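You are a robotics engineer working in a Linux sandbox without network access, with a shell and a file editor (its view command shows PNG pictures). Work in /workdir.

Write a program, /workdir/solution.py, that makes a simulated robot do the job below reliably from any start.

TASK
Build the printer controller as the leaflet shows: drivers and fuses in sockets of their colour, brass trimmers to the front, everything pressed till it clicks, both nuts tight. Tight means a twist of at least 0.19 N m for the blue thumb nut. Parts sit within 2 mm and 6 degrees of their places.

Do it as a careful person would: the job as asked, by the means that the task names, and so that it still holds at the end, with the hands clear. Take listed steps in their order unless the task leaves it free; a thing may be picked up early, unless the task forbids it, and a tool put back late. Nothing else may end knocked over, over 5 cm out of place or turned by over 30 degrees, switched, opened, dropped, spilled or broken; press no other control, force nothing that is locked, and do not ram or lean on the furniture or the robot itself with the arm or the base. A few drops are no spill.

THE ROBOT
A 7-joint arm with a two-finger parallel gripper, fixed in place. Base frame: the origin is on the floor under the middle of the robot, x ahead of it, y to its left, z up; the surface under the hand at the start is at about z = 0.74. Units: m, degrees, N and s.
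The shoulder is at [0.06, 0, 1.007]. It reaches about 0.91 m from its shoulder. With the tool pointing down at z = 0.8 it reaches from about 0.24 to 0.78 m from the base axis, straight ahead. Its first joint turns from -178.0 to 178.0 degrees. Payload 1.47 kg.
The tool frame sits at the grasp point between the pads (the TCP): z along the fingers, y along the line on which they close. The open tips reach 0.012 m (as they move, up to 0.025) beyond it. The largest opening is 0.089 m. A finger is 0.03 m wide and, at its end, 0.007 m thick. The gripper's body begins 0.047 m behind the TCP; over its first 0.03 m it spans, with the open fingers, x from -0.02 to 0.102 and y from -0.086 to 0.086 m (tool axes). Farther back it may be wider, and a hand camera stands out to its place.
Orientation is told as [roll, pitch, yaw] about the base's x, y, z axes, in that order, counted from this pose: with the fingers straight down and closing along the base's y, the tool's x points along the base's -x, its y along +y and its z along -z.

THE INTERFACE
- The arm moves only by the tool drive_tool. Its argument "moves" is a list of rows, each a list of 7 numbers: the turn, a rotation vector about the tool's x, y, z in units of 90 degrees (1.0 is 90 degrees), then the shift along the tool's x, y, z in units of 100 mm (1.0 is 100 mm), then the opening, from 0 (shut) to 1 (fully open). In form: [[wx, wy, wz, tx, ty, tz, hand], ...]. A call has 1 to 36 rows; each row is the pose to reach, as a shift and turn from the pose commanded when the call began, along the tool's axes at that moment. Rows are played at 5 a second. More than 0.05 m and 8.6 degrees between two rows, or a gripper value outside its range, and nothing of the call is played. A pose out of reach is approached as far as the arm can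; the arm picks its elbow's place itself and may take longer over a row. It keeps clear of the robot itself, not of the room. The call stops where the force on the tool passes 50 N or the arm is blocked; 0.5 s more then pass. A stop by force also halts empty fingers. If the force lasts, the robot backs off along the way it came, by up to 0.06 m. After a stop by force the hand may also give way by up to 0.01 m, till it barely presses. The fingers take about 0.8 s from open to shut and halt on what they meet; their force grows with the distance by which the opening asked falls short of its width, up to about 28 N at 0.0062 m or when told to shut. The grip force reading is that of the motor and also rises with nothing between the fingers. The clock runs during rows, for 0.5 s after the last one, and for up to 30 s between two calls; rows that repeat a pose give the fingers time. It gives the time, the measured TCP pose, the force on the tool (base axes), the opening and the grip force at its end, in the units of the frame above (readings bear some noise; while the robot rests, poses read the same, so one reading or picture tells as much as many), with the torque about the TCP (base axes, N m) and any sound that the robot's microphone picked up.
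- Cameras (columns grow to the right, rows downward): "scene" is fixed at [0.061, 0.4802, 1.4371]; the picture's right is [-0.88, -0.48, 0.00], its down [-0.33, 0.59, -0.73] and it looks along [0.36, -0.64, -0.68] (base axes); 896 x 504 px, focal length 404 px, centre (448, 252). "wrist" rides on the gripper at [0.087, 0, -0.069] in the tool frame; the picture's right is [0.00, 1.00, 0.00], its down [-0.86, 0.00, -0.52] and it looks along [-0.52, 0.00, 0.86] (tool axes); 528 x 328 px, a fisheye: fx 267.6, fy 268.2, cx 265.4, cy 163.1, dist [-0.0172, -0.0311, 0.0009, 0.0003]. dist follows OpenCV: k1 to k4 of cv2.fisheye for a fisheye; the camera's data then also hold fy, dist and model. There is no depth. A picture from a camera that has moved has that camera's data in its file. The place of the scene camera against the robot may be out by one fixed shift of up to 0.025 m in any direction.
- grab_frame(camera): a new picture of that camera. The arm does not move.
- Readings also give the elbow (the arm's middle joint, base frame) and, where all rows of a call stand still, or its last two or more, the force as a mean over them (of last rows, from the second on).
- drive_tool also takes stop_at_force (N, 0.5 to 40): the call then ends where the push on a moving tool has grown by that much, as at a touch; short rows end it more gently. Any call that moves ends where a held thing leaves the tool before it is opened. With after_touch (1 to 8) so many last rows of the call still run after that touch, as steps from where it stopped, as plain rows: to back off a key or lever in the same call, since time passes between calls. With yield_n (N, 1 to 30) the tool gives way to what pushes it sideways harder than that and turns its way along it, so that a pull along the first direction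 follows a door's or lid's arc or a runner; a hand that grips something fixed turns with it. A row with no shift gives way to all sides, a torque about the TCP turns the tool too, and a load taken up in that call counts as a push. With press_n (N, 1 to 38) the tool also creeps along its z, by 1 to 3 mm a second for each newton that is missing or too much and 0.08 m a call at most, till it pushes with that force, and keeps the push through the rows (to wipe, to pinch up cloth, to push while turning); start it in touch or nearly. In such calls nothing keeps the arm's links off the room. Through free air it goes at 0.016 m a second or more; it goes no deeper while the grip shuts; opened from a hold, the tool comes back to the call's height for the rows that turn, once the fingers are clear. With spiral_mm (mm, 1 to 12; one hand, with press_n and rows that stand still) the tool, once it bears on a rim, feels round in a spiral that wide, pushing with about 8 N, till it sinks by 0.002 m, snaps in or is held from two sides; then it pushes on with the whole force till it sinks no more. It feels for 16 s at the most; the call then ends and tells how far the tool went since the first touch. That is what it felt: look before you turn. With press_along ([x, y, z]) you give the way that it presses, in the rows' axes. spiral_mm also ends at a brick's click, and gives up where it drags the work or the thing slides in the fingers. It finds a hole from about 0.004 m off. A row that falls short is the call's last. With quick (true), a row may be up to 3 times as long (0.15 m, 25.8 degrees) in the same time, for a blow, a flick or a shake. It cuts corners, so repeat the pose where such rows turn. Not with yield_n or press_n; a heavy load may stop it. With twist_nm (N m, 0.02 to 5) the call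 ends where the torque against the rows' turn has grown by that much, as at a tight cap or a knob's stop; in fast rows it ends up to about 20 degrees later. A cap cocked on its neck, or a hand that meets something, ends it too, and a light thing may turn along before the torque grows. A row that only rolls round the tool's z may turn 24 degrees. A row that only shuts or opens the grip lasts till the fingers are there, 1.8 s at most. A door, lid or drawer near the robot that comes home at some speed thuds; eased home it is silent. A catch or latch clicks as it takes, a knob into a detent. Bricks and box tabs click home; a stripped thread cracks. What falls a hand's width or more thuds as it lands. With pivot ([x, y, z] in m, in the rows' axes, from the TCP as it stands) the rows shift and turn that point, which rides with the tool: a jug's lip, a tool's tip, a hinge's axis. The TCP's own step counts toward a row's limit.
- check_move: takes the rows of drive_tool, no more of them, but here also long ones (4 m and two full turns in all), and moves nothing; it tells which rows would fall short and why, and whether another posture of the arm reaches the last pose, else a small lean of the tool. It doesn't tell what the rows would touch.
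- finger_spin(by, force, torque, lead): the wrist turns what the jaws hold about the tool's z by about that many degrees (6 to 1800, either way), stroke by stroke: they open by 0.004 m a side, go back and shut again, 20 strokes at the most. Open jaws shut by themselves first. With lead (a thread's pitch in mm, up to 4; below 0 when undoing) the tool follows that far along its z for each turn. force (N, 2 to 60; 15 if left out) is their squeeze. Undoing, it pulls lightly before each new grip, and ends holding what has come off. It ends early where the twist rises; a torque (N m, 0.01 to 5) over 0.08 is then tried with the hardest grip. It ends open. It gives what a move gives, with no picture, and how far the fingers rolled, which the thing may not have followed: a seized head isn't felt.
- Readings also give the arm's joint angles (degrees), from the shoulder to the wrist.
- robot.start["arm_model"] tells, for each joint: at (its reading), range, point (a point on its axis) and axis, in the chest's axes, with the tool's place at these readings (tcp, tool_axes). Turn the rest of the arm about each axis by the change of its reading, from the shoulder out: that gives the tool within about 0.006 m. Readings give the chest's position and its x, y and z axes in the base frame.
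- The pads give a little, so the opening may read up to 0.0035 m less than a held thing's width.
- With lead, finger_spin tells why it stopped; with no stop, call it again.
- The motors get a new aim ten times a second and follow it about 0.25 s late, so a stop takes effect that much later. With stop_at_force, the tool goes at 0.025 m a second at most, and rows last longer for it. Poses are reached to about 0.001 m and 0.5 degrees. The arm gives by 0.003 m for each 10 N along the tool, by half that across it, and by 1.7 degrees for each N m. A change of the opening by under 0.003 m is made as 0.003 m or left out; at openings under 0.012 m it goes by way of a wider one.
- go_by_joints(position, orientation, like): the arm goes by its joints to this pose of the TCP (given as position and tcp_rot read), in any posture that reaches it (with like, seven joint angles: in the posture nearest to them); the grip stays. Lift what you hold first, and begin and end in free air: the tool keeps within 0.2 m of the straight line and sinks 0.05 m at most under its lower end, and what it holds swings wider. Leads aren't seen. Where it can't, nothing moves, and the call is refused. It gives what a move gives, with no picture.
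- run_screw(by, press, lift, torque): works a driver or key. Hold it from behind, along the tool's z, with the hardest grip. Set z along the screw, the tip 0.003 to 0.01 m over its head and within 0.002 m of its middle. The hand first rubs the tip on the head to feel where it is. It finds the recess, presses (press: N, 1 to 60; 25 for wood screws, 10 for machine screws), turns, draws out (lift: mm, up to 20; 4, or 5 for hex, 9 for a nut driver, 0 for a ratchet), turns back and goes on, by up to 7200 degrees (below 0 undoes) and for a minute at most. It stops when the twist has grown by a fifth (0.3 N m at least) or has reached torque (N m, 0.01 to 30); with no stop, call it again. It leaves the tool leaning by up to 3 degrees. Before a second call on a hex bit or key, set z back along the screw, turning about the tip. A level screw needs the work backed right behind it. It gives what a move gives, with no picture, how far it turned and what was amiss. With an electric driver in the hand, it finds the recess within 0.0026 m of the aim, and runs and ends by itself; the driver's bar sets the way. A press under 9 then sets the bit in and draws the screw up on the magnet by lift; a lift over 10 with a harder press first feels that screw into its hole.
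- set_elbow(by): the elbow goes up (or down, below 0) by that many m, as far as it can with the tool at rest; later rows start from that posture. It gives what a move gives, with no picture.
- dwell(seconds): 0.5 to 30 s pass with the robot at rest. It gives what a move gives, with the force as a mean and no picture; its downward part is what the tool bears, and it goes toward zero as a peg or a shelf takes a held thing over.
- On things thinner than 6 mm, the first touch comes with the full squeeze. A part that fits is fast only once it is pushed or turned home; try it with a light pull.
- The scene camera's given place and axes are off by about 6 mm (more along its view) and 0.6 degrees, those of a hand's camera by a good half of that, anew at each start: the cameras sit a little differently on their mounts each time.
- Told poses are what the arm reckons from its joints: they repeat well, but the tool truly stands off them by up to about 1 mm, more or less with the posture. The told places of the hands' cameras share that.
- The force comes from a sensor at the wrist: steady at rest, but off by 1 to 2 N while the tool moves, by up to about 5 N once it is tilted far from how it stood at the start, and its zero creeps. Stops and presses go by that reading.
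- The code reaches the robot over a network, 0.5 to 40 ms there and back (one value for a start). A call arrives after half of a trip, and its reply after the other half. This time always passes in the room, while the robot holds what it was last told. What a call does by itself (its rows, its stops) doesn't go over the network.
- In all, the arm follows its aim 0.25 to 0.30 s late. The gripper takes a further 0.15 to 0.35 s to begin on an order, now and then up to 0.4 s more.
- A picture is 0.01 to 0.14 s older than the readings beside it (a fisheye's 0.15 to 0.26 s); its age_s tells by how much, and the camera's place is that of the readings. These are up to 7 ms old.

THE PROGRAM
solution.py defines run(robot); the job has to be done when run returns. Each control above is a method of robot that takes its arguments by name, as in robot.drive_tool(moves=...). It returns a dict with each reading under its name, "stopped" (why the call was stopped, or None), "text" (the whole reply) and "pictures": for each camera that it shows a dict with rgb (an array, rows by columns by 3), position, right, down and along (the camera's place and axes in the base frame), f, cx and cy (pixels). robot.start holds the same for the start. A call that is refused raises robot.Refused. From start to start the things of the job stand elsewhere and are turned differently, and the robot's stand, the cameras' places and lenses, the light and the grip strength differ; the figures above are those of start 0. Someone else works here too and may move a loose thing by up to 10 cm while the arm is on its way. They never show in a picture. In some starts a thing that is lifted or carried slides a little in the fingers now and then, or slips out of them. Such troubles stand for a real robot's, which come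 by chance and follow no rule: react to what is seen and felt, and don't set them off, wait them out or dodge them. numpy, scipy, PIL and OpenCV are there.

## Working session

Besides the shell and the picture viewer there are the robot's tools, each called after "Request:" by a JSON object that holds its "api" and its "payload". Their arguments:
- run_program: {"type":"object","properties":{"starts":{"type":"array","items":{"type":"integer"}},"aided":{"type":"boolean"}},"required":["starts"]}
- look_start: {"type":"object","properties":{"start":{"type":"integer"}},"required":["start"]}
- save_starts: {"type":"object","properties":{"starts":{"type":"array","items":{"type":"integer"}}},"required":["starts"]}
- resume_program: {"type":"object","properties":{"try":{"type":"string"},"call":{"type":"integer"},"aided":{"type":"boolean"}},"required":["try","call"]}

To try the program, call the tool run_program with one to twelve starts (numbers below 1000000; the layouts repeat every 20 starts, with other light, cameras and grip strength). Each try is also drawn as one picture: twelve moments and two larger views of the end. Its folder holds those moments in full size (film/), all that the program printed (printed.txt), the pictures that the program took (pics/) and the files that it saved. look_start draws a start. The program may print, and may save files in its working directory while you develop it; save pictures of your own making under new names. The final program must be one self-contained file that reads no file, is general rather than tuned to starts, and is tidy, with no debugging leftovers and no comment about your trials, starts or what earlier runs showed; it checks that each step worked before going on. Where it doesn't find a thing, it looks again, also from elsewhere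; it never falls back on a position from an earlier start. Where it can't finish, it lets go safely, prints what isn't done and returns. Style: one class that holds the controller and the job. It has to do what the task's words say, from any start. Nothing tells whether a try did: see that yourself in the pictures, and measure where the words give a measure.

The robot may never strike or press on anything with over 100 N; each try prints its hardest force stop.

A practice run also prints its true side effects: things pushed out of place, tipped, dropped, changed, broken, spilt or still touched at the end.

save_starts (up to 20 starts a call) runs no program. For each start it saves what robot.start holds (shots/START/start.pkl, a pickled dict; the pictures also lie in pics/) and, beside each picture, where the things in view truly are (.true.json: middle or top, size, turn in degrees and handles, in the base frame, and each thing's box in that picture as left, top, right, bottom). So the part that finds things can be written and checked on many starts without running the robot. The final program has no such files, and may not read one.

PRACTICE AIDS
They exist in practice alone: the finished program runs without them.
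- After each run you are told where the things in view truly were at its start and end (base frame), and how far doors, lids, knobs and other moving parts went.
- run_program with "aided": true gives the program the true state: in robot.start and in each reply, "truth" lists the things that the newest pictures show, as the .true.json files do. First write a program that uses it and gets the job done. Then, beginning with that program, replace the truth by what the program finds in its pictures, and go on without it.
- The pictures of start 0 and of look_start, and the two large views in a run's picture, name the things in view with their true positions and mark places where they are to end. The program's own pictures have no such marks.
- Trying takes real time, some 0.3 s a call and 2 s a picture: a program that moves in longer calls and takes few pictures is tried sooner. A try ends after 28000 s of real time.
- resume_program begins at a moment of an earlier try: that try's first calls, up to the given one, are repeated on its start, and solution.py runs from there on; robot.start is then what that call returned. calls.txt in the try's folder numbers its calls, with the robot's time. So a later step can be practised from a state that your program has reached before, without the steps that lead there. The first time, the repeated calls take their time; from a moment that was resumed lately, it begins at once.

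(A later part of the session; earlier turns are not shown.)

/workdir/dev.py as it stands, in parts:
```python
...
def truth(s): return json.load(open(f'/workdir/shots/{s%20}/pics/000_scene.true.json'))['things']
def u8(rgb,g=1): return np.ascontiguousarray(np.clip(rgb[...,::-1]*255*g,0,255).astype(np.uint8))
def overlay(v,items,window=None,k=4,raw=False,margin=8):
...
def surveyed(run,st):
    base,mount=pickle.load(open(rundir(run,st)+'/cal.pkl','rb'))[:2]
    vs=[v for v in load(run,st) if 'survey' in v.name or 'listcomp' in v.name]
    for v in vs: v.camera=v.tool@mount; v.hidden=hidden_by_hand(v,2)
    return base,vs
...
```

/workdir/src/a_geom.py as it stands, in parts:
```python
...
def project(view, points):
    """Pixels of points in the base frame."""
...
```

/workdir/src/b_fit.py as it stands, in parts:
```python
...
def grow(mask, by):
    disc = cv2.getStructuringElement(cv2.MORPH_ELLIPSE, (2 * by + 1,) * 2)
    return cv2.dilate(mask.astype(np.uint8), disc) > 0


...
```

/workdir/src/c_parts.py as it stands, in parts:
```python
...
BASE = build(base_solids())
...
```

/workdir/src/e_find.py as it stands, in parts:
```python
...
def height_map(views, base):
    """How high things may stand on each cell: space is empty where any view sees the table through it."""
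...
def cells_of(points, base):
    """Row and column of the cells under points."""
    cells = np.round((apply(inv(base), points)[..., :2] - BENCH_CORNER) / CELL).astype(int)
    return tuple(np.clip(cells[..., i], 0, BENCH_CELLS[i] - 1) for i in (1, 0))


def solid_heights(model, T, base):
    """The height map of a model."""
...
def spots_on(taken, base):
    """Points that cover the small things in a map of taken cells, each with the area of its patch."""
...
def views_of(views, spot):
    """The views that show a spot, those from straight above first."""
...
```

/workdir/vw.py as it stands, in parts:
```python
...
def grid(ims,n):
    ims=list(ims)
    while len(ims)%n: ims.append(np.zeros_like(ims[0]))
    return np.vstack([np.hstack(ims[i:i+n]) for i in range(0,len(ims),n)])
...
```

```bash
cd /workdir && cat src/c_parts.py src/d_arm.py
```

```text
# ---------------------------------------------------------------- the kit (mm; x right, y back, z up from the foot)

SIDES = (-1, 1)
DRIVER_COLOURS = ("red", "green", "purple", "white", "blue")
DRIVER_X = (-68.2, -34.1, 0, 34.1, 68.2)
BACK_ROW, FRONT_ROW = 14.5, -17.8
FUSE_X = {"red": -37.5, "yellow": 37.5}
HEADER_X = (-74.5, 74.5)
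STUD_X = (-108.6, 108.6)


def base_solids():
    solids = [block("slate", 205.2, 57.2, (0, 4.1))]
    for s in SIDES:
        solids += [block("slate", (s * 102.6, s * 114.8), 57.2, (0, 43)),
                   block("slate", (s * 114.8, s * 136.6), 24, (0, 4)),
                   rod("steel", (s * 127.4, 0), 8.7, (4, 5.8)),
                   rod("steel", (s * 108.6, 0), 4.8, (43, 58)),
                   rod("slate", (s * 92, 18), 4.5, (10, 16))]
    return solids + [rod("slate", (x, s * 18), 9.5, (4.1, 10)) for x in (-92, 0, 92) for s in SIDES]


def socket_solids(paint, x, y, crosswise=False):
    def bar(paint, offset, width, length, z):
        if crosswise:
            return block(paint, about(x, length), about(y + offset, width), z)
        return block(paint, about(x + offset, width), about(y, length), z)

    return ([bar(paint, 0, 7.6, 22.85, (1.6, 7.3))] + [bar(paint, s * 6.35, 5.1, 22.85, (1.6, 9.9)) for s in SIDES]
            + [bar("dark " + paint, s * 6.35, 2.4, 20.5, mark(9.9)) for s in SIDES])


def board_solids():
    solids = [block("navy", 200, 58, (0, 1.6))] + [rod("black", (s * 91.6, 18), 4.4, mark(1.6)) for s in SIDES]
    for paint, x in zip(DRIVER_COLOURS, DRIVER_X):
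        solids += socket_solids(paint, x, BACK_ROW)
    for x in (-51.2, -17.1, 17.1, 51.2):
        solids += [block("black", about(x, 5.6), about(19, 5.6), (1.6, 2.9)), rod("steel", (x, 8.1), 5.2, (1.6, 6))]
    for paint, x in FUSE_X.items():
        solids += [block(paint, about(x, 21.3), about(FRONT_ROW, 7.1), (1.6, 8.7)),
                   block("dark " + paint, about(x, 18.4), about(FRONT_ROW, 2.8), mark(8.7))]
    for x in HEADER_X:
        solids += frame("pine", (x, FRONT_ROW), (22.5, 11.4), 1.3, (1.6, 9.6))
    return solids + socket_solids("black", 0, FRONT_ROW, crosswise=True)


def cover_solids():
    solids = [block("white", 230, 58.2, (0, 3.9)), rod("teal", (0, 0), 31.8, mark(3.9))]
    solids += frame("white", (0, 0), (47.2, 47.2), 2.4, (3.9, 7.5))
    for s in SIDES:
        solids.append(rod("steel", (s * 108.5, 0), 7.2, mark(3.9)))
        solids += [block("black", about(s * (39 + 8 * i), 1.8), 36.2, mark(3.9)) for i in range(6)]
    return solids


def module_solids(paint):
    solids = [block(paint, 15.2, 20.3, (8.6, 10.1))]
    for s in SIDES:
        solids.append(block("black", about(s * 6.35, 2.5), 20.3, (6, 8.6)))
        for y in (np.arange(8) - 3.5) * 2.54:
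            solids += [block("brass", about(s * 6.35, 0.7), about(y, 0.7), (0, 6)),
                       block("brass", about(s * 6.35, 1.2), about(y, 1.2), mark(10.1))]
    return solids


def driver_solids(paint):
    return module_solids(paint) + [block("black", 9, about(2, 9), (10.1, 11.1)),
                                   rod("brass", (0, -7.8), 4.3, (10.1, 11.7))]


def radio_solids():
    return module_solids("black") + [block("steel", 9.8, 13.7, (10.1, 12.8))]


def sink_solids():
    return ([block("metal", 13, 13, (0, 2.4)), block("dark metal", 13, 13, mark(2.4))]
            + [block("metal", about(i * 2.975, 1.1), 13, (2.42, 11.6)) for i in range(-2, 3)])


def fuse_solids(paint):
    return [block(paint, 18.8, 5, (7, 19))] + [block("steel", about(s * 4.6, 5.2), 0.8, (0, 7)) for s in SIDES]


def terminal_solids():
    solids = [block("green", 21, 11, (8, 21)), block("green", 18, 7, (0, 8))]
    for x in (np.arange(4) - 1.5) * 5.05:
        solids += [rod("steel", (15, x), 3.1, (-5.52, -5.5), axis=1), block("black", about(x, 3), 3.8, mark(21))]
    return solids


def fan_solids():
    corners = [(18, -20), (20, -18), (20, 18), (18, 20), (-18, 20), (-20, 18), (-20, -18), (-18, -20)]
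    return ([prism("black", corners, 0, 10), rod("dark black", (0, 0), 36, mark(10)),
             rod("blue", (0, 0), 16.4, mark(10.03))]
            + [rod("slate", (x * 15.6, y * 15.6), 4.4, mark(10)) for x in SIDES for y in SIDES])


def nut_solids():
    return [rod("blue", (0, 0), 24.5, (0, 12)), rod("brass", (0, 0), 9.4, mark(12)),
            rod("black", (0, 0), 6.3, mark(12.03))]


def kind(name, solids, period, tips, entry, rests=(Z,)):
    """A kind of part. It looks the same after a turn by period. The fingertips reach down to the height tips
    on it, and it meets its place at entry over its seat. rests are the axes that may point up as it lies ready."""
    model = build(solids)
    low, high = model.points.min(0), model.points.max(0)
    return Record(name=name, model=model, size=high - low, middle=(low + high) / 2, period=period,
                  radius=np.linalg.norm(high - low) / 2, tips=tips * MM, entry=entry * MM,
                  rests=[(resting(model, up), period if up is Z else 360) for up in rests])


BASE = build(base_solids())
BOARD = kind("board", board_solids(), 360, -4, 5)
COVER = kind("cover", cover_solids(), 180, -4, 15)
DRIVERS = [kind(paint + " driver", driver_solids(paint), 360, 7, 6) for paint in DRIVER_COLOURS]
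SINK = kind("heat sink", sink_solids(), 180, 3, 2)
FUSES = [kind(paint + " fuse", fuse_solids(paint), 180, 10, 7, (Z, Y)) for paint in FUSE_X]
RADIO = kind("radio module", radio_solids(), 180, 7, 6)
TERMINAL = kind("terminal block", terminal_solids(), 360, 11, 8, (Z, Y, -Y))
FAN = kind("fan", fan_solids(), 90, 5, 4)
NUT = kind("thumb nut", nut_solids(), 15, 3, 11)
SMALL_PARTS = [*DRIVERS, SINK, *FUSES, RADIO, TERMINAL, FAN, NUT]


# ---------------------------------------------------------------- the hand

SHOULDER = np.array([0.06, 0, 0])
FULL_GAP = 89 * MM
TRAVEL = 0.15


def hand_pose(at, side, tilt=0):
    """The fingers pointing down at a place, the camera toward the heading side, then swung up by tilt."""
    return shift(at) @ turn(Z, side) @ DOWN @ turn(Y, tilt)


def tip_reach(gap):
    """How far the fingertips stand out beyond the TCP."""
    return np.interp(gap / MM, (0, 13, 22, 40, 58, 67, 89), (24.8, 25.3, 25.3, 24.2, 21.7, 19.5, 12.6)) * MM


def opening_for(gap):
    return float(np.interp(gap / MM, (0, 12.9, 22.1, 36, 70.9, 88.8), (0, 0.15, 0.25, 0.4, 0.8, 1)))


def hand_boxes(gap):
    """Boxes (low and high corner, tool frame) round the fingers, their linkage, the body and the camera."""
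    g, tip = gap / 2 / MM, tip_reach(gap) / MM
    finger = [((-15, g, tip - 19), (15, g + 7.5, tip)), ((-15, g, tip - 45), (15, g + 12.5, tip - 17)),
              ((-17, g, tip - 58), (17, g + 20, tip - 42)), ((-19, g, -55), (19, g + 38, tip - 52))]
    boxes = [np.sort(np.array(box) * (1, s, 1), axis=0) for box in finger for s in SIDES]
    return np.array(boxes + [((-26, -62, -77), (26, 62, -44)), ((-52, -55, -150), (52, 55, -77)),
                             ((20, -26, -100), (108, 26, -44))]) * MM


def hand_points(gap):
    """Points that fill the hand's boxes."""
    return np.concatenate([list(itertools.product(*(np.linspace(a, b, min(9, 2 + int((b - a) / (4 * MM))))
                                                    for a, b in box.T))) for box in hand_boxes(gap)])


def corners_of(low, high):
    return np.array(list(itertools.product(*zip(low, high))))


def bearing(point):
    return heading(point - SHOULDER)


def to_stance(T, roll_near=0):
    """A pose as bearing, reach, height, roll of the wrist and lean: blending these keeps off the wrist's stop."""
    at, across = T[:3, 3], np.cross(-Z, T[:3, 2])
    lean = across / (np.linalg.norm(across) + 1e-12) * np.degrees(np.arctan2(np.linalg.norm(across), -T[2, 2]))
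    roll = heading((turn(-lean, 1) @ T)[:3, 0]) - bearing(at)
    lean = apply(turn(Z, -bearing(at)), lean)
    return np.r_[bearing(at), np.hypot(*(at - SHOULDER)[:2]), at[2], roll_near + wrap(roll - roll_near), lean[:2]]


def from_stance(stance):
    angle, reach, height, roll, *lean = stance
    return shift(SHOULDER) @ turn(Z, angle) @ shift(reach, 0, height) @ turn((*lean, 0), 1) @ hand_pose((0, 0, 0), roll)


def subdivide(poses, metres, degrees):
    """The poses after the first, with enough between them that no step is longer than given."""
    steps = []
    for A, B in zip(poses, poses[1:]):
        length, angle = apart(A, B)
        n = int(max(length / metres, angle / degrees)) + 1
        steps += [nudge(A, twist_between(A, B) * k / n) for k in range(1, n + 1)]
    return steps


class Trouble(Exception):
    """A step that did not work out."""


def hidden_by_hand(view, margin):
    """The pixels that show the fingers or the lens's dark corners."""
    mask = np.uint8(np.linalg.norm(pixel_grid(view.size) - view.centre, axis=2) > view.focal[0] * 0.97)
    for box in hand_boxes(view.gap)[:8]:
        outline = cv2.convexHull(np.round(project(view, apply(view.tool, corners_of(*box)))).astype(np.int32))
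        cv2.fillConvexPoly(mask, outline, 1)
    return grow(mask, margin)
```

```bash
cd /workdir && cat src/e_find.py src/f_class.py src/z_dev.py x1.py dev.py
```

```text
# ---------------------------------------------------------------- finding things by their looks

PAINTS = dict(red=(1.35, 0.35, 0.3), green=(0.45, 1.15, 0.62), purple=(0.78, 0.45, 1.05), white=(2, 1.95, 1.85),
              blue=(0.42, 0.66, 1.35), yellow=(1.6, 1.35, 0.3), black=(0.33, 0.33, 0.34), brass=(1.5, 1.25, 0.75),
              metal=(1.7, 1.7, 1.7), steel=(1.3, 1.3, 1.3), slate=(0.62, 0.62, 0.65), navy=(0.28, 0.42, 0.72),
              pine=(0.4, 1, 0.6), teal=(0.4, 0.8, 0.75))
TABLE_GREY = 0.45


def face_colours(model, T):
    """The colours to be expected of the table and of each face."""
    colours = np.full((len(model.shade), 3), TABLE_GREY, np.float32)
    upward = np.r_[1, np.maximum(model.normal @ T[2, :3], 0)]
    for (paint, _), shade in model.shades.items():
        here, dim = model.shade == shade, 0.3 if paint.endswith("metal") else 0.55
        light = (dim + (1 - dim) * upward[here, None]) * (0.4 if paint.startswith("dark") else 1)
        colours[here] *= light * PAINTS[paint.split()[-1]]
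    return colours


def tones(rgb):
    """Logarithmic colours, with hue counting for more than brightness."""
    logs = np.log(rgb + 0.05)
    return 1.7 * logs - 0.7 * logs.mean(-1, keepdims=True)


def likeness(plan, model, T, margin=4):
    """How like the model (1 is exactly) the plan looks, for each shift of T; and the shift of the first entry."""
    window = left, top, right, bottom = window_round(plan, apply(T, model.points), margin + 1)
    faces = draw(plan, model, T, window, 4)
    drawn, solid = (cv2.resize(image, (right - left, bottom - top), interpolation=cv2.INTER_AREA)
                    for image in (face_colours(model, T)[faces], np.float32(faces > 0)))
    shadow = 0.5 * blur(solid, 5 * MM / plan.step) * (1 - solid)
    mask = grow(solid > 0.5, margin).astype(np.float32)
    wanted = tones(blur(drawn * (1 - shadow[..., None]), plan.softness))
    wanted = (wanted - wanted[mask > 0].mean(0)) * mask[..., None]
    seen = tones(plan.rgb)
    seen[plan.hidden] = np.median(seen, axis=(0, 1))

    def slide(image, kernel):
        return cv2.matchTemplate(np.ascontiguousarray(image), kernel, cv2.TM_CCORR)

    spread = slide((seen ** 2).sum(2), mask) - sum(slide(seen[..., c], mask) ** 2 for c in range(3)) / mask.sum()
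    return 2 * slide(seen, wanted) / (spread + (wanted ** 2).sum()), np.array([-left, -top])


def best_matches(plan, model, poses):
    """Each of the poses, shifted to where it suits the plan best, as (likeness, pose), the best first."""
    found = []
    for T in poses:
        scores, first = likeness(plan, model, T)
        _, score, _, at = cv2.minMaxLoc(scores)
        found.append((score, shift(*(first + at) * (plan.step, -plan.step), 0) @ T))
    return sorted(found, key=lambda match: -match[0])


def find_large(view, model, T, half, turns):
    """The likeness and pose of a large flat thing in a square round T, turned from it by up to so many degrees."""
    plan = plan_view(view, T[:3, 3], half, half / 110)
    _, rough = best_matches(plan, model, [T @ turn(Z, yaw) for yaw in range(-turns, turns, 5)])[0]
    return best_matches(plan, model, [pose(T[:3, 3], rough[:3, :3]) @ turn(Z, yaw) for yaw in range(-3, 4)])[0]


# ---------------------------------------------------------------- a height map of the bench

CELL = 2 * MM
BENCH_CORNER, BENCH_CELLS = np.array([-0.38, -0.32]), (440, 340)
LEVELS = np.array([2, 6, 10, 14, 19, 25, 33, 43, 55, 70, 88, 108, 130]) * MM


def table_tone(views, base):
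    """The colour that prevails round the base."""
    points = bench_points(base, 0)[60:260:4, 80:330:4]
    seen = [sample(view, tones(view.rgb), points)[sample(view, np.float32(~view.hidden), points) > 0.9] for view in views]
    return np.median(np.concatenate(seen), axis=0)


def bare_table(view, usual):
    """The pixels that show the table: large smooth patches of its usual colour."""
    tone = blur(tones(view.rgb), 0.9)
    slope = np.sqrt(sum((np.gradient(tone, axis=axis) ** 2).mean(2) for axis in (0, 1)))
    grey = (tone - usual).mean(2)
    alike = (np.abs(tone - usual - grey[..., None]).max(2) < 0.13) & (grey < 0.25) & (grey > -0.55) & ~view.hidden
    if not alike.any():
        return alike
    smooth = alike & ~grow(slope > 0.012 + 1.5 * np.percentile(slope[alike], 35), 1)
    _, patch, stats, _ = cv2.connectedComponentsWithStats(np.uint8(smooth), connectivity=4)
    return grow(smooth & (stats[patch, cv2.CC_STAT_AREA] > 1200), 2) & ~view.hidden


def bench_points(base, z):
    cells = BENCH_CORNER + pixel_grid(BENCH_CELLS) * CELL
    return apply(base, np.dstack([cells, np.full(cells.shape[:2], z)]))


def height_map(views, base):
    """How high things may stand on each cell: space is empty where any view sees the table through it."""
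    usual = table_tone(views, base)
    masks = [np.dstack([bare_table(view, usual), ~view.hidden]).astype(np.float32) for view in views]
    heights = np.zeros(BENCH_CELLS[::-1], np.float32)
    for z, above in zip(LEVELS, np.r_[LEVELS[1:], 0.2]):
        points = bench_points(base, z)
        bare, seen = sum((sample(view, mask, points) > 0.5) * 1 for view, mask in zip(views, masks)).transpose(2, 0, 1)
        if z == LEVELS[0]:
            stats = cv2.connectedComponentsWithStats(np.uint8(~grow(bare <= 0.7 * seen, 3)))[2][1:]
            left, top, width, depth, _ = stats[stats[:, cv2.CC_STAT_AREA].argmax()]
            bench = np.zeros(bare.shape, bool)
            bench[max(top - 2, 0):top + depth + 2, max(left - 2, 0):left + width + 2] = True
        heights[(bare == 0) & (seen > 0) & bench & (heights > z - 20 * MM)] = (z + above) / 2
    return heights


def cells_of(points, base):
    """Row and column of the cells under points."""
    cells = np.round((apply(inv(base), points)[..., :2] - BENCH_CORNER) / CELL).astype(int)
    return tuple(np.clip(cells[..., i], 0, BENCH_CELLS[i] - 1) for i in (1, 0))


def solid_heights(model, T, base):
    """The height map of a model."""
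    heights = np.zeros(BENCH_CELLS[::-1], np.float32)
    solids = [apply(T, corners_of(*box)) for box in zip(model.low, model.high)]
    for corners in sorted(solids, key=lambda corners: corners[:, 2].max()):
        outline = cv2.convexHull(np.int32(np.c_[cells_of(corners, base)[::-1]]))
        cv2.fillConvexPoly(heights, outline, corners[:, 2].max() - base[2, 3])
    return heights


def spots_on(taken, base):
    """Points that cover the small things in a map of taken cells, each with the area of its patch."""
    taken = np.uint8(grow(~grow(~taken, 2), 2))
    _, patch, stats, _ = cv2.connectedComponentsWithStats(taken, connectivity=4)
    inside = cv2.distanceTransform(taken, cv2.DIST_L2, 5) * CELL
    inside = blur(inside * ~grow(inside > 34 * MM, 20), 1)
    points, spots = bench_points(base, 0), []
    while inside.max() > 4 * MM:
        cell = np.unravel_index(inside.argmax(), inside.shape)
        spots.append(Record(at=points[cell], area=stats[patch[cell], cv2.CC_STAT_AREA] * CELL ** 2))
        inside[np.linalg.norm(points - points[cell], axis=2) < max(15 * MM, 1.3 * inside.max())] = 0
    return spots


def plan_of(view, part, middle, search):
    step = max(np.linalg.norm(view.camera[:3, 3] - middle) / view.focal[0], part.radius / 26)
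    return plan_view(view, middle, search + part.radius + 16 * step, step)


def find_small(view, part, rests, spot, search, turn_step=15):
    """How like a part the view looks within some distance of a spot: (likeness, pose), the best first."""
    plan = plan_of(view, part, spot + 6 * MM * Z, search)
    return best_matches(plan, part.model, [shift(spot) @ turn(Z, yaw) @ rest for rest, period in rests
                                           for yaw in range(0, period, turn_step)])


def views_of(views, spot):
    """The views that show a spot, those from straight above first."""
    def clear(view):
        ring = spot + 15 * MM * np.array([[X, Y, -X, -Y, 0 * Z]])
        return sample(view, np.float32(view.hidden), ring, outside=1).max() == 0

    return sorted(filter(clear, views), key=lambda view: np.linalg.norm(view.camera[:3, 3] - spot))


def likeness_at(views, part, T):
    """How like the part at this very pose the views look."""
    scores = []
    for view in views:
        field, (x, y) = likeness(plan_of(view, part, apply(T, part.middle), 0), part.model, T)
        scores.append(field[max(-y - 1, 0):2 - y, max(-x - 1, 0):2 - x].max())
    return float(np.mean(scores))


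def recognise(views, part, rests, spot, search):
    """The pose of a part near a spot that suits close views best, with its fit and likeness; or None."""
    guesses = sorted((match for view in views for match in find_small(view, part, rests, spot, search, 10)),
                     key=lambda match: -match[0])
    tried, found = [], []
    for score, T in guesses:
        if len(tried) < 5 and score > 0.6 * guesses[0][0] and all(apart(T, S)[1] > 22 for S in tried):
            tried.append(T)
            loose = (2, 2, 3, 2, 2, 6) if T[2, 2] > 0.9 else (2, 2, 3, 10, 10, 6)
            if result := fit(views, part.model, T, loose):
                result.likeness = likeness_at(views, part, result.pose)
                found.append(result)
    return max(found, key=lambda result: result.score + result.likeness, default=None)


class ControllerBuilder:
    """The arm's controller and the job."""

    def __init__(self, robot):
        self.robot = robot
        self.note(robot.start)
        self.aim, self.opening = self.tool, 1.0
        picture = robot.start["pictures"]["wrist"]
        axes = Rotation.from_matrix(np.c_[picture["right"], picture["down"], picture["along"]])
        self.mount = self.told_mount = inv(self.tool) @ pose(picture["position"], axes.as_matrix())
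        self.table = 0.74
        self.base = None

    # ------------------------------------------------------------ moving

    def note(self, reply):
        axes = Rotation.from_euler("xyz", reply["tcp_rot"], degrees=True).as_matrix() @ np.diag([-1, 1, -1])
        self.tool, self.gap = pose(reply["position"], axes), reply["finger_gap"]
        self.joints, self.force = reply["joint angles"], np.array(reply["ft_force"])
        return reply

    def rows(self, poses):
        rows, last = [], np.zeros(3)
        for T in poses:
            step = inv(self.aim) @ T
            short = Rotation.from_matrix(step[:3, :3]).as_rotvec(degrees=True)
            last = min(short, short - 360 * unit(short + 1e-9), key=lambda way: np.linalg.norm(way - last))
            rows.append([*map(float, last / 90), *map(float, step[:3, 3] * 10), self.opening])
        return rows

    def play(self, poses, **options):
        """One call along the poses; tells whether it ran to its end."""
        reply = self.note(self.robot.drive_tool(moves=self.rows(poses), **options))
        distance, angle = apart(self.tool, poses[-1])
        arrived = not reply["stopped"] and distance < 6 * MM and angle < 3
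        self.aim = poses[-1] if arrived and "press_n" not in options else self.tool
        return arrived

    def move(self, *goals, step=0.045):
        poses = subdivide([self.aim, *goals], step, 7.5)
        for first in range(0, len(poses), 22):
            if not self.play(poses[first:first + 22]):
                raise Trouble("the arm stopped short")

    def route(self, goal, height):
        """The way to a pose: up to a height over the table, round the robot, and down."""
        start, end = to_stance(self.aim, -self.joints[6]), to_stance(goal)
        for stance in (start, end):
            stance[2] = max(stance[2], self.table + height)
        n = 2 + int(np.max(np.abs(end - start) / (7, 0.042, 0.042, 28, 28, 28)))
        return [from_stance(stance) for stance in np.linspace(start, end, n)] + [goal]

    def in_reach(self, *poses):
        return "every row is in reach" in self.robot.check_move(moves=self.rows(poses))["text"]

    def travel(self, goal, height=TRAVEL):
        self.move(*self.route(goal, height))

    def set_gap(self, gap):
        self.opening = opening_for(gap)
        self.play([self.aim] * 3)

    # ------------------------------------------------------------ looking

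    def look(self):
        self.note(self.robot.dwell(seconds=0.8))
        picture = self.robot.grab_frame(camera="wrist")["pictures"]["wrist"]
        view = Record(tool=self.tool, gap=self.gap, camera=self.tool @ self.mount, softness=0.85,
                      rgb=picture["rgb"].astype(np.float32) / 255, size=picture["rgb"].shape[1::-1],
                      focal=np.array([picture["f"], picture["fy"]]), centre=np.array([picture["cx"], picture["cy"]]),
                      lens=np.r_[picture["dist"][::-1], 1])
        view.hidden = hidden_by_hand(view)
        return view

    def sight_pose(self, point, distance, side, tilt):
        """The pose from which the camera sees a point a little above the picture's middle, clear of the fingers."""
        T = hand_pose((0, 0, 0), side, tilt)
        return shift(point - apply(T @ self.mount, unit(np.array([0, -0.1, 1])) * distance)) @ T

    def go_see(self, point, distance, sides, tilts):
        """Looks at a point from the first of these stances that is in reach, else from farther out."""
        outward = unit((point - SHOULDER) * (1, 1, 0))
        for away, side, tilt in itertools.product((0, 0.05, -0.05, 0.1), sides, tilts):
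            T = self.sight_pose(point + away * outward, distance, side, tilt)
            if abs(to_stance(T)[3]) < 160 and self.in_reach(*self.route(T, TRAVEL)):
                self.travel(T)
                return self.look()
        raise Trouble("no stance to look from")

    # ------------------------------------------------------------ getting to know the bench

    def find_base(self):
        """The white cover stands out from afar; the dull base is then looked for in front of it."""
        for angle in bearing(self.tool[:3, 3]) + np.array([0, 45, -45, 90, -90, 22, -22]):
            if abs(angle) > 135:
                continue
            point = SHOULDER + apply(turn(Z, angle), (0.5, 0, self.table))
            view = self.go_see(point, 0.45, [angle], [25, 10])
            likeness, T = find_large(view, COVER.model, shift(point) @ turn(Z, angle - 90), 0.45, 90)
            for ahead in (0.13, 0.22, 0) if likeness > 0.55 else ():
                guess = level(T @ shift(0, -ahead, 0), self.table)
                view = self.go_see(guess[:3, 3], 0.3, [bearing(guess[:3, 3])], [10, 25])
                likeness, base = find_large(view, BASE, guess, 0.24, 30)
                result = fit([view], BASE, base, (10, 10, 5, 0.1, 0.1, 5), (3, 2, 1))
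                if result and likeness > 0.45 and result.score > 0.35:
                    return level(result.pose, self.table)
        raise Trouble("the base was not found")

    def calibrate(self, model, T):
        """Looks at a fixed thing from all round: tells its pose, and sets how the camera really sits on the hand."""
        stances = ((-135, 0, 0.23), (-90, 25, 0.2), (-45, 0, 0.23), (0, 10, 0.21), (45, 0, 0.23), (90, 25, 0.2),
                   (135, 0, 0.23))
        views = [self.go_see(T[:3, 3], distance, [bearing(T[:3, 3]) + roll], [tilt]) for roll, tilt, distance in stances]
        self.mount, T = solve_mount(views, model, T, self.mount, self.told_mount)
        return T

    def survey(self):
        back = heading(self.base[:3, 1])
        spots = [(x * s, y) for y, s in ((0.14, 1), (0, -1), (-0.15, 1)) for x in (-0.24, -0.08, 0.08, 0.24)]
        return [self.go_see(apply(self.base, (x + 0.04, y, 0)), 0.25, [back, back + 80, back - 80], [25, 12])
                for x, y in spots]


import pickle, time
np.set_printoptions(precision=1, suppress=True, linewidth=200)
SHOTS = []
_look = ControllerBuilder.look
def _logged_look(self):
    v = _look(self)
    import sys
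    d = dict(vars(v)); d['rgb'] = np.uint8(np.round(v.rgb * 255)); d.pop('hidden'); d['joints'] = self.joints
    f = sys._getframe(1); d['name'] = f.f_code.co_name + '<' + f.f_back.f_code.co_name
    v.number = len(SHOTS); SHOTS.append(d)
    return v
ControllerBuilder.look = _logged_look
def dump():
    pickle.dump(SHOTS, open('views.pkl', 'wb'))
def show(T):
    return np.round(np.r_[T[:3, 3] * 1000, Rotation.from_matrix(T[:3, :3]).as_euler('xyz', degrees=True)], 1).tolist()

LOG = open('log.txt', 'w')
_KEEP = ('mean force','clock','position','tcp_rot','ft_force','torque','finger_gap','grasp_force','joint angles','elbow','chest position','chest axes',"joints allow a turn about the tool's z of")
def log(*a):
    print(*a, file=LOG, flush=True)
class Spy:
    def __init__(self, robot):
        self.r, self.start, self.n = robot, robot.start, 0
    def __getattr__(self, name):
        def call(**kw):
            import sys
            self.n += 1
            f = sys._getframe(1); who = []
            while f and len(who) < 4:
                if f.f_code.co_name not in ('play', 'move', '<genexpr>', '<listcomp>', '<lambda>', 'run'): who.append(f.f_code.co_name)
                f = f.f_back
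            o = getattr(self.r, name)(**kw)
            extra = [l[:170] for l in o['text'].split('\n') if l.split(':')[0] not in _KEEP]
            opts = {k: v for k, v in kw.items() if k != 'moves'}
            if name == 'check_move':
                if 'every row' not in o['text']: log(self.n, 'check', '<'.join(who[1:3]), o['text'][18:150])
            elif name == 'grab_frame': log(self.n, 'picture', len(SHOTS), '<'.join(who[2:]))
            elif name != 'dwell':
                log(self.n, '<'.join(who[:3]), name if name != 'drive_tool' else len(kw['moves']), opts or '', np.round(np.array(o['position']) * 1000, 1).tolist(), o['tcp_rot'], 'F', o['ft_force'], 'g', round(o['finger_gap'] * 1000, 1), o['grasp_force'], 'q', [int(q) for q in o['joint angles']], *extra)
            return o
        return call
def run(robot):
    b=ControllerBuilder(robot)
    try:
        b.base=b.find_base(); b0=show(b.base)
        b.base=b.calibrate(BASE,b.base)
        tw=twist_between(b.told_mount,b.mount)
        b.survey()
        pickle.dump((b.base,b.mount),open('cal.pkl','wb'))
        zs=[]; b.set_gap(0.022)
        for x,side in ((-0.045,90),(-0.045,0),(0.045,-90)):
            T=hand_pose(apply(b.base,(x,0,0.0041+0.0253+0.005)),heading(b.base[:3,1])+side)
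            b.travel(T,0.11)
            b.play(subdivide([T,shift(0,0,-0.009)@T],0.0006,5),stop_at_force=2.5)
            zs.append(round(float(b.tool[2,3]-0.74-0.0041-0.0253)*1000,1))
        b.move(shift(0,0,0.1)@b.tool)
        b.set_gap(0.089)
        if robot.start['position'][1]<0.025:
          b.travel(from_stance([10,0.4,0.95,-150,0,0]))
          for roll in (0,25,35,100,150):
            r=b.route(from_stance([10,0.4,0.95,roll,0,0]),TRAVEL); print(roll,len(r),robot.check_move(moves=b.rows(r))['text'][:200])
          b.travel(from_stance([93,0.37,1.09,0,0,-25]))
          r=b.route(from_stance([-86,0.37,1.09,0,0,-25]),TRAVEL); print(len(r),robot.check_move(moves=b.rows(r))['text'][:300])
        print(len(SHOTS),show(b.base),tw[:3]*1000,np.round(np.degrees(tw[3:]),2).tolist(),'touch',zs)
    finally: dump()
import os; os.environ["OPENBLAS_NUM_THREADS"]="1"
import pickle,sys,time,json,glob
for _f in sorted(glob.glob('/workdir/src/[a-y]_*.py')): exec(compile(open(_f).read(),_f,'exec'))
np.set_printoptions(precision=2,suppress=True,linewidth=190)
from vw import grid,label
def asview(d):
    v=Record(**d); v.rgb=v.rgb.astype(np.float32)/255; v.hidden=hidden_by_hand(v,2); return v
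def rundir(run,start=None): return sorted(glob.glob(f'/workdir/runs/{run}_start{"*" if start is None else start}'))[0]
def load(run,start=None): return [asview(d) for d in pickle.load(open(rundir(run,start)+'/views.pkl','rb'))]
def picview(p,tool,gap,corr=np.eye(4),name=''):
    told=pose(p['position'],Rotation.from_matrix(np.c_[p['right'],p['down'],p['along']]).as_matrix())
    return asview(dict(camera=told@corr,focal=np.array([p['f'],p['fy']]),centre=np.array([p['cx'],p['cy']]),lens=np.r_[p['dist'][::-1],1],size=(528,328),rgb=p['rgb'],softness=0.85,tool=tool,gap=gap,name=name))
def oldload(run):
    C=pickle.load(open('/workdir/cal3.pkl','rb'))[1]
    return [picview(s['pic'],pose(s['p'],s['R']),s['gap'],C,s['name']) for s in pickle.load(open(rundir(run)+'/shots.pkl','rb')) if 'fy' in s['pic']]
def startview(s):
    st=pickle.load(open(f'/workdir/shots/{s}/start.pkl','rb'))
    return picview(st['pictures']['wrist'],pose(st['position'],Rotation.from_euler('xyz',st['tcp_rot'],degrees=True).as_matrix()@np.diag([-1,1,-1])),st['finger_gap'])
def truth(s): return json.load(open(f'/workdir/shots/{s%20}/pics/000_scene.true.json'))['things']
def u8(rgb,g=1): return np.ascontiguousarray(np.clip(rgb[...,::-1]*255*g,0,255).astype(np.uint8))
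def overlay(v,items,window=None,k=4,raw=False,margin=8):
    if window is None: window=window_round(v,apply(items[0][1],items[0][0].points),margin)
    l,t,r,b=window
    im=cv2.resize(v.rgb[t:b,l:r,::-1],None,fx=k,fy=k,interpolation=cv2.INTER_CUBIC)
    im=np.clip(im*235/max(np.percentile(im,99.5),0.25),0,255).astype(np.uint8)
    if not raw:
      for m,T in items:
        f=m.shade[draw(v,m,T,window,k)]
        e=(f!=np.roll(f,1,0))|(f!=np.roll(f,1,1)); im[e]=(0.4*im[e]+0.6*np.array([0,255,255])).astype(np.uint8)
    return np.ascontiguousarray(im[::-1,::-1] if v.lens is not None else im)
def pad(im,w,h):
    s=min(1,w/im.shape[1],h/im.shape[0]); im=cv2.resize(im,None,fx=s,fy=s,interpolation=cv2.INTER_AREA) if s<1 else im
    o=np.zeros((h,w,3),np.uint8); o[:im.shape[0],:im.shape[1]]=im[:h,:w]; return o
def show(T): return np.round(np.r_[T[:3,3]*1000,Rotation.from_matrix(T[:3,:3]).as_euler('xyz',degrees=True)],1).tolist()
def P(x,y,z,yaw): return shift(x*MM,y*MM,z*MM)@turn(Z,yaw)
def surveyed(run,st):
    base,mount=pickle.load(open(rundir(run,st)+'/cal.pkl','rb'))[:2]
    vs=[v for v in load(run,st) if 'survey' in v.name or 'listcomp' in v.name]
    for v in vs: v.camera=v.tool@mount; v.hidden=hidden_by_hand(v,2)
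    return base,vs
PB={p.name.replace(' driver',' stepper driver').replace('heat sink','small heat sink').replace('terminal','green terminal'):p for p in SMALL_PARTS}
```

View /workdir/start0/pics/000_scene.png

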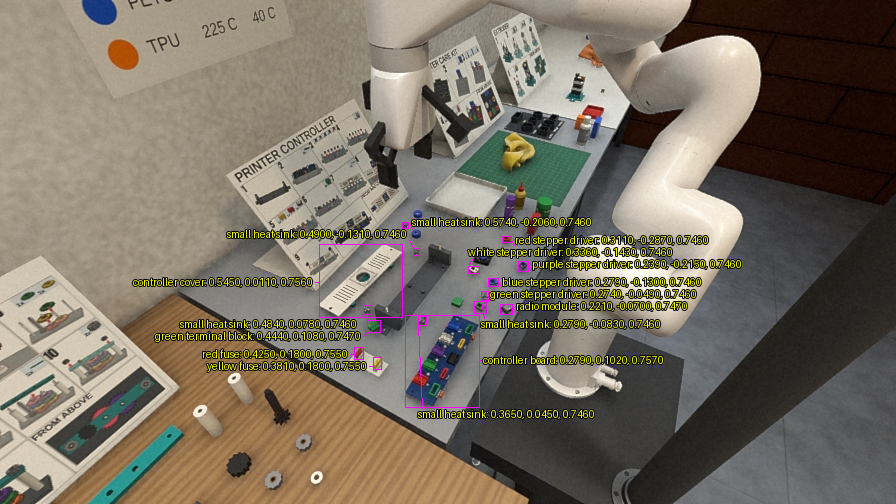

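```bash
cd /workdir && ls v | head -100; ls runs; cat vw.py; python3 -c "
from dev import *
for t in truth(0): print(t)
" | cut -c1-330
```

```text
a.png
b.png
s0.png
s12.png
s18.png
s6.png
w0.png
w10.png
002_start11
003_start0
004_start0
005_start0
006_start0
007_start0
008_start0
009_start0
009_start13
010_start0
010_start3
011_start11
011_start13
011_start17
011_start3
011_start4
011_start6
import cv2,numpy as np,pickle,sys
def undist(pic,f=420,W=760,H=560,flip=True):
    K=np.array([[pic['f'],0,pic['cx']],[0,pic['fy'],pic['cy']],[0,0,1]])
    s=-1 if flip else 1
    P=np.array([[s*f,0,W/2],[0,s*f,H/2],[0,0,1.]])
    m1,m2=cv2.fisheye.initUndistortRectifyMap(K,np.array(pic['dist']),np.eye(3),P,(W,H),cv2.CV_32FC1)
    return cv2.remap(np.ascontiguousarray(pic['rgb'][...,::-1]),m1,m2,cv2.INTER_CUBIC)
def grid(ims,n):
    ims=list(ims)
    while len(ims)%n: ims.append(np.zeros_like(ims[0]))
    return np.vstack([np.hstack(ims[i:i+n]) for i in range(0,len(ims),n)])
def proj(pic,P):
    P=np.atleast_2d(P)-pic['position']
    x,y,z=P@pic['right'],P@pic['down'],P@pic['along']
    r=np.hypot(x,y)+1e-12; th=np.arctan2(r,z); k=pic['dist']; t2=th*th
    d=th*(1+t2*(k[0]+t2*(k[1]+t2*(k[2]+t2*k[3]))))
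    return np.stack([pic['cx']+pic['f']*d*x/r,pic['cy']+pic['fy']*d*y/r],-1)
def zoom(pic,target,half=0.025,N=360,gain=True):
    t=np.array(target,float); a=t-pic['position']; a/=np.linalg.norm(a)
    r=-pic['right']; r=r-a*(r@a); r/=np.linalg.norm(r); d=np.cross(a,r)
    g=np.linspace(-half,half,N); U,V=np.meshgrid(g,g)
    uv=proj(pic,(t+U[...,None]*r+V[...,None]*d).reshape(-1,3)).reshape(N,N,2).astype(np.float32)
    im=cv2.remap(np.ascontiguousarray(pic['rgb'][...,::-1]),uv[...,0],uv[...,1],cv2.INTER_CUBIC)
    if gain: im=np.clip(im*(225/max(np.percentile(im,99.5),60)),0,255).astype(np.uint8)
    return im
def ortho(pic,c,z,hx,hy,res=0.0002,yaw=0):
    # image up = +x (turned by yaw), right = -y
    a=np.radians(yaw); ex=np.array([np.cos(a),np.sin(a),0]); ey=np.array([-np.sin(a),np.cos(a),0])
    U,V=np.meshgrid(np.arange(-hy,hy,res),np.arange(-hx,hx,res))
    P=np.array([c[0],c[1],z])-U[...,None]*ey-V[...,None]*ex
    uv=proj(pic,P.reshape(-1,3)).reshape(*U.shape,2).astype(np.float32)
    return cv2.remap(np.ascontiguousarray(pic['rgb'][...,::-1]),uv[...,0],uv[...,1],cv2.INTER_CUBIC)
def label(im,t):
    im=np.ascontiguousarray(im); cv2.putText(im,str(t),(4,16),0,0.5,(0,255,255),1); return im
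def gridlines(im,hx,hy,res,step=0.01):
    im=im.copy()
    for v in np.arange(-round(hy/step),round(hy/step)+1)*step:
        u=int(round((v+hy)/res)); cv2.line(im,(u,0),(u,8),(0,255,255),1); cv2.putText(im,str(round(v*1000)),(u-8,20),0,0.35,(0,255,255),1)
    for v in np.arange(-round(hx/step),round(hx/step)+1)*step:
        u=int(round((hx-v)/res)); cv2.line(im,(0,u),(8,u),(0,255,255),1); cv2.putText(im,str(round(v*1000)),(10,u+3),0,0.35,(0,255,255),1)
    return im
{'name': 'controller cover', 'centre': [0.545, 0.011, 0.756], 'size': [0.23, 0.058, 0.008], 'yaw': -92.0, 'tilt': 0, 'foot_top_z': [0.752, 0.76], 'box': [319, 244, 402, 317]}
{'name': 'controller board', 'centre': [0.279, 0.102, 0.757], 'size': [0.2, 0.058, 0.011], 'yaw': -88.0, 'tilt': 0, 'foot_top_z': [0.752, 0.763], 'box': [405, 315, 479, 407]}
{'name': 'red stepper driver', 'centre': [0.311, -0.287, 0.746], 'size': [0.015, 0.02, 0.012], 'yaw': -70.0, 'tilt': 0, 'foot_top_z': [0.74, 0.752], 'box': [502, 236, 511, 242]}
{'name': 'green stepper driver', 'centre': [0.274, -0.049, 0.746], 'size': [0.015, 0.02, 0.012], 'yaw': -100.0, 'tilt': 0, 'foot_top_z': [0.74, 0.752], 'box': [474, 301, 486, 313]}
{'name': 'purple stepper driver', 'centre': [0.239, -0.215, 0.746], 'size': [0.015, 0.02, 0.012], 'yaw': 168.0, 'tilt': 0, 'foot_top_z': [0.74, 0.752], 'box': [518, 261, 528, 271]}
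{'name': 'white stepper driver', 'centre': [0.336, -0.143, 0.746], 'size': [0.015, 0.02, 0.012], 'yaw': -100.0, 'tilt': 0, 'foot_top_z': [0.74, 0.752], 'box': [468, 266, 479, 273]}
{'name': 'blue stepper driver', 'centre': [0.279, -0.13, 0.746], 'size': [0.015, 0.02, 0.012], 'yaw': -49.0, 'tilt': 0, 'foot_top_z': [0.74, 0.752], 'box': [488, 278, 498, 286]}
{'name': 'small heat sink', 'centre': [0.49, -0.131, 0.746], 'size': [0.013, 0.013, 0.012], 'yaw': 117.0, 'tilt': 0, 'foot_top_z': [0.74, 0.752], 'box': [413, 248, 419, 255]}
{'name': 'small heat sink', 'centre': [0.574, -0.206, 0.746], 'size': [0.013, 0.013, 0.012], 'yaw': 21.0, 'tilt': 0, 'foot_top_z': [0.74, 0.752], 'box': [402, 222, 408, 228]}
{'name': 'small heat sink', 'centre': [0.484, 0.078, 0.746], 'size': [0.013, 0.013, 0.012], 'yaw': -46.0, 'tilt': 0, 'foot_top_z': [0.74, 0.752], 'box': [363, 305, 371, 314]}
{'name': 'small heat sink', 'centre': [0.279, -0.083, 0.746], 'size': [0.013, 0.013, 0.012], 'yaw': 38.0, 'tilt': 0, 'foot_top_z': [0.74, 0.752], 'box': [481, 291, 488, 300]}
{'name': 'small heat sink', 'centre': [0.365, 0.045, 0.746], 'size': [0.013, 0.013, 0.012], 'yaw': -71.0, 'tilt': 0, 'foot_top_z': [0.74, 0.752], 'box': [418, 316, 426, 325]}
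{'name': 'radio module', 'centre': [0.221, -0.07, 0.747], 'size': [0.02, 0.015, 0.013], 'yaw': -20.0, 'tilt': 0, 'foot_top_z': [0.74, 0.753], 'box': [500, 304, 512, 314]}
{'name': 'red fuse', 'centre': [0.425, 0.18, 0.755], 'size': [0.019, 0.005, 0.019], 'yaw': -90.0, 'tilt': 0, 'foot_top_z': [0.745, 0.764], 'box': [354, 347, 363, 359]}
{'name': 'yellow fuse', 'centre': [0.381, 0.18, 0.755], 'size': [0.019, 0.005, 0.019], 'yaw': -90.0, 'tilt': 0, 'foot_top_z': [0.745, 0.764], 'box': [373, 357, 381, 369]}
{'name': 'green terminal block', 'centre': [0.444, 0.108, 0.747], 'size': [0.021, 0.011, 0.021], 'yaw': 69.0, 'tilt': 95, 'foot_top_z': [0.74, 0.753], 'box': [367, 320, 380, 332]}
```

```bash
cd /workdir && cat > t.py <<'E'
from dev import *
base,vs=surveyed('011',11)
t=time.time(); H=height_map(vs,base); print(time.time()-t)
ims=[u8(v.rgb)[::-1,::-1] for v in vs]
cv2.imwrite('v/a.png',cv2.resize(grid(ims,4),None,fx=0.75,fy=0.75,interpolation=cv2.INTER_AREA))
im=cv2.applyColorMap(np.uint8(np.clip(np.sqrt(H/0.13)*255,0,255)),cv2.COLORMAP_TURBO)
im=cv2.resize(im,None,fx=2,fy=2,interpolation=cv2.INTER_NEAREST)
taken=(H>0)&~grow(solid_heights(BASE,base,base)>0,1)
sp=spots_on(taken,base); print(len(sp))
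for s in sp:
    r,c=cells_of(s.at,base); cv2.circle(im,(int(c*2),int(r*2)),4,(255,255,255),1)
cv2.imwrite('v/b.png',im[::-1])
E
python3 t.py
```

```text
1.464526653289795
67
```

View /workdir/v/a.png

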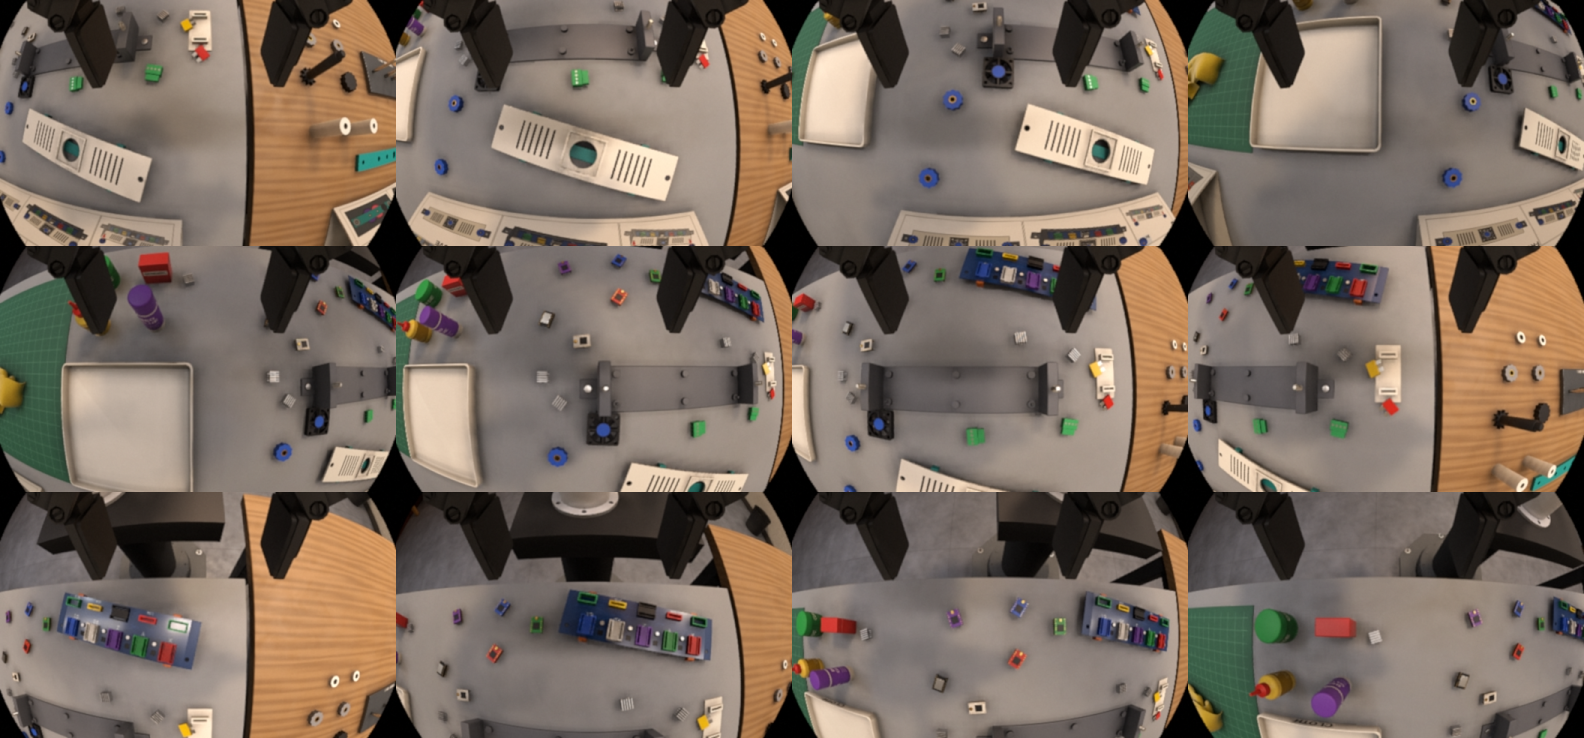

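View /workdir/v/b.png

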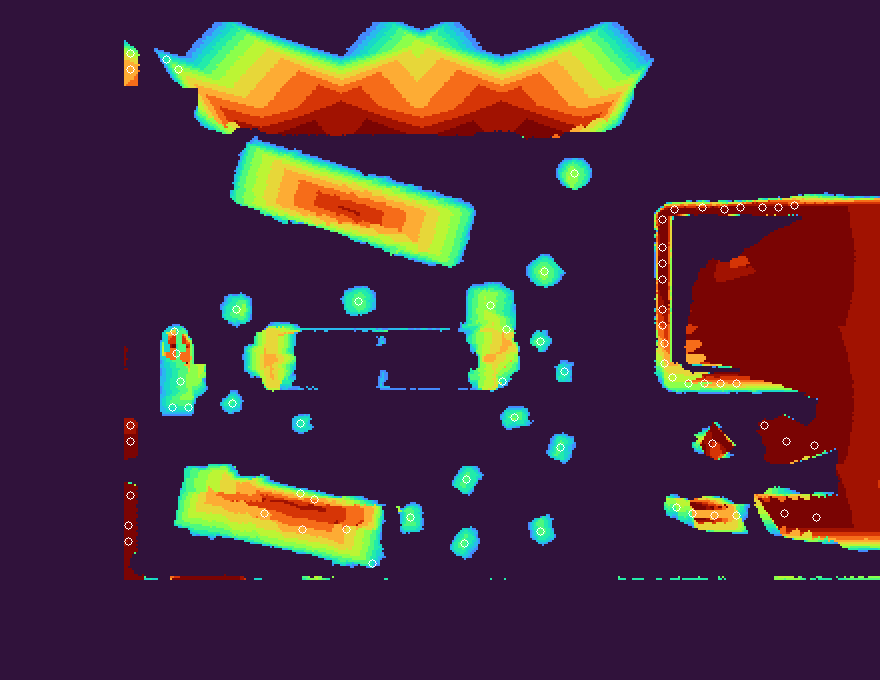

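```bash
cd /workdir && python3 -c "
from dev import *
for s in range(20):
    print(s,[(t['name'][:3],[int(c*1000) for c in t['centre']],int(t['yaw']),t['tilt'],[int(z*1000-740) for z in t['foot_top_z']]) for t in truth(s) if 'fuse' in t['name'] or 'terminal' in t['name'] or (t['tilt']>1)])
"; head -12 runs/011_start11/calls.txt | cut -c1-200; ls runs/011_start11
cat > t.py <<'E'
from dev import *
ims=[]
for st in (3,4,11,13,17):
    base,vs=surveyed('011',st)
    p=np.mean([t['centre'] for t in truth(st) if 'fuse' in t['name']],0)
    for v in views_of(vs,p)[:2]:
        u=project(v,p); l,t=int(np.clip(u[0]-45,0,438)),int(np.clip(u[1]-45,0,238))
        ims.append(overlay(v,[],(l,t,l+90,t+90),k=3,raw=True))
cv2.imwrite('v/a.png',grid(ims[0::2]+ims[1::2],5))
E
python3 t.py
```

```text
0 [('red', [425, 180, 755], -90, 0, [5, 24]), ('yel', [381, 180, 755], -90, 0, [5, 24]), ('gre', [444, 108, 747], 69, 95, [0, 13])]
1 [('red', [315, 499, 755], -45, 0, [5, 24]), ('yel', [284, 467, 755], -45, 0, [5, 24]), ('gre', [392, 497, 745], -90, 90, [0, 11])]
2 [('red', [425, 280, 755], -90, 0, [5, 24]), ('yel', [381, 280, 755], -90, 0, [5, 24]), ('gre', [585, 237, 745], 173, 90, [0, 11])]
3 [('red', [244, 569, 755], -45, 0, [5, 24]), ('yel', [213, 538, 755], -45, 0, [5, 24]), ('gre', [249, 462, 745], -30, 90, [0, 11])]
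4 [('red', [207, 626, 747], 166, 116, [0, 13]), ('yel', [177, 573, 755], -45, 0, [5, 24]), ('gre', [287, 423, 745], -100, 90, [0, 11])]
5 [('red', [475, 280, 755], -90, 0, [5, 24]), ('yel', [431, 280, 755], -90, 0, [5, 24]), ('gre', [526, 216, 745], 109, 90, [0, 11])]
6 [('red', [235, 590, 745], 97, 80, [-1, 12]), ('yel', [206, 562, 745], 7, 77, [-1, 11]), ('gre', [397, 748, 745], 67, 90, [0, 11])]
7 [('red', [279, 534, 755], -45, 0, [5, 24]), ('yel', [238, 528, 745], 123, 87, [0, 10]), ('gre', [315, 594, 745], 30, 90, [0, 11])]
8 [('red', [138, 605, 755], -45, 0, [5, 24]), ('yel', [107, 573, 755], -45, 0, [5, 24]), ('gre', [218, 392, 745], 63, 90, [0, 11])]
9 [('red', [244, 499, 755], -45, 0, [5, 24]), ('yel', [255, 431, 743], 118, 90, [0, 5]), ('gre', [366, 457, 745], -81, 90, [0, 11])]
10 [('red', [138, 605, 755], -45, 0, [5, 24]), ('yel', [107, 573, 755], -45, 0, [5, 24]), ('gre', [203, 707, 745], 149, 90, [0, 11])]
11 [('red', [495, 181, 745], -141, 81, [-1, 11]), ('yel', [446, 164, 747], 22, 109, [0, 14]), ('gre', [530, 0, 745], 5, 90, [0, 11])]
12 [('red', [244, 569, 755], -45, 0, [5, 24]), ('yel', [213, 538, 755], -45, 0, [5, 24]), ('gre', [369, 735, 745], 84, 90, [0, 11])]
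13 [('red', [535, 197, 743], 127, 90, [0, 5]), ('yel', [244, 160, 743], 37, 90, [0, 5]), ('gre', [248, 62, 745], -107, 90, [0, 11])]
14 [('red', [475, 230, 755], -90, 0, [5, 24]), ('yel', [446, 239, 747], -77, 90, [4, 9]), ('gre', [520, 174, 745], -58, 90, [0, 11])]
15 [('red', [209, 605, 755], -45, 0, [5, 24]), ('yel', [177, 573, 755], -45, 0, [5, 24]), ('gre', [415, 457, 745], 81, 90, [0, 11])]
16 [('red', [475, 230, 755], -90, 0, [5, 24]), ('yel', [431, 230, 755], -90, 0, [5, 24]), ('gre', [607, 177, 745], -163, 90, [0, 11])]
17 [('red', [244, 569, 755], -45, 0, [5, 24]), ('yel', [199, 518, 744], 12, 96, [0, 7]), ('gre', [218, 303, 745], -56, 90, [0, 11])]
18 [('red', [475, 180, 755], -90, 0, [5, 24]), ('yel', [431, 180, 755], -90, 0, [5, 24]), ('gre', [391, -63, 745], -150, 90, [0, 11])]
19 [('red', [267, 487, 745], -61, 87, [0, 10]), ('yel', [213, 467, 755], -45, 0, [5, 24]), ('gre', [119, 330, 745], 166, 90, [0, 11])]
1 0.0 s check_move
2 5.0 s drive_tool
3 6.3 s drive_tool
4 7.6 s dwell
5 7.6 s grab_frame
6 8.0 s check_move
7 10.4 s drive_tool
8 11.7 s dwell
9 11.7 s grab_frame
10 12.1 s check_move
11 17.0 s drive_tool
12 18.8 s drive_tool
cal.pkl
calls.txt
film
film.png
pics
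printed.txt
solution.py
views.pkl
```

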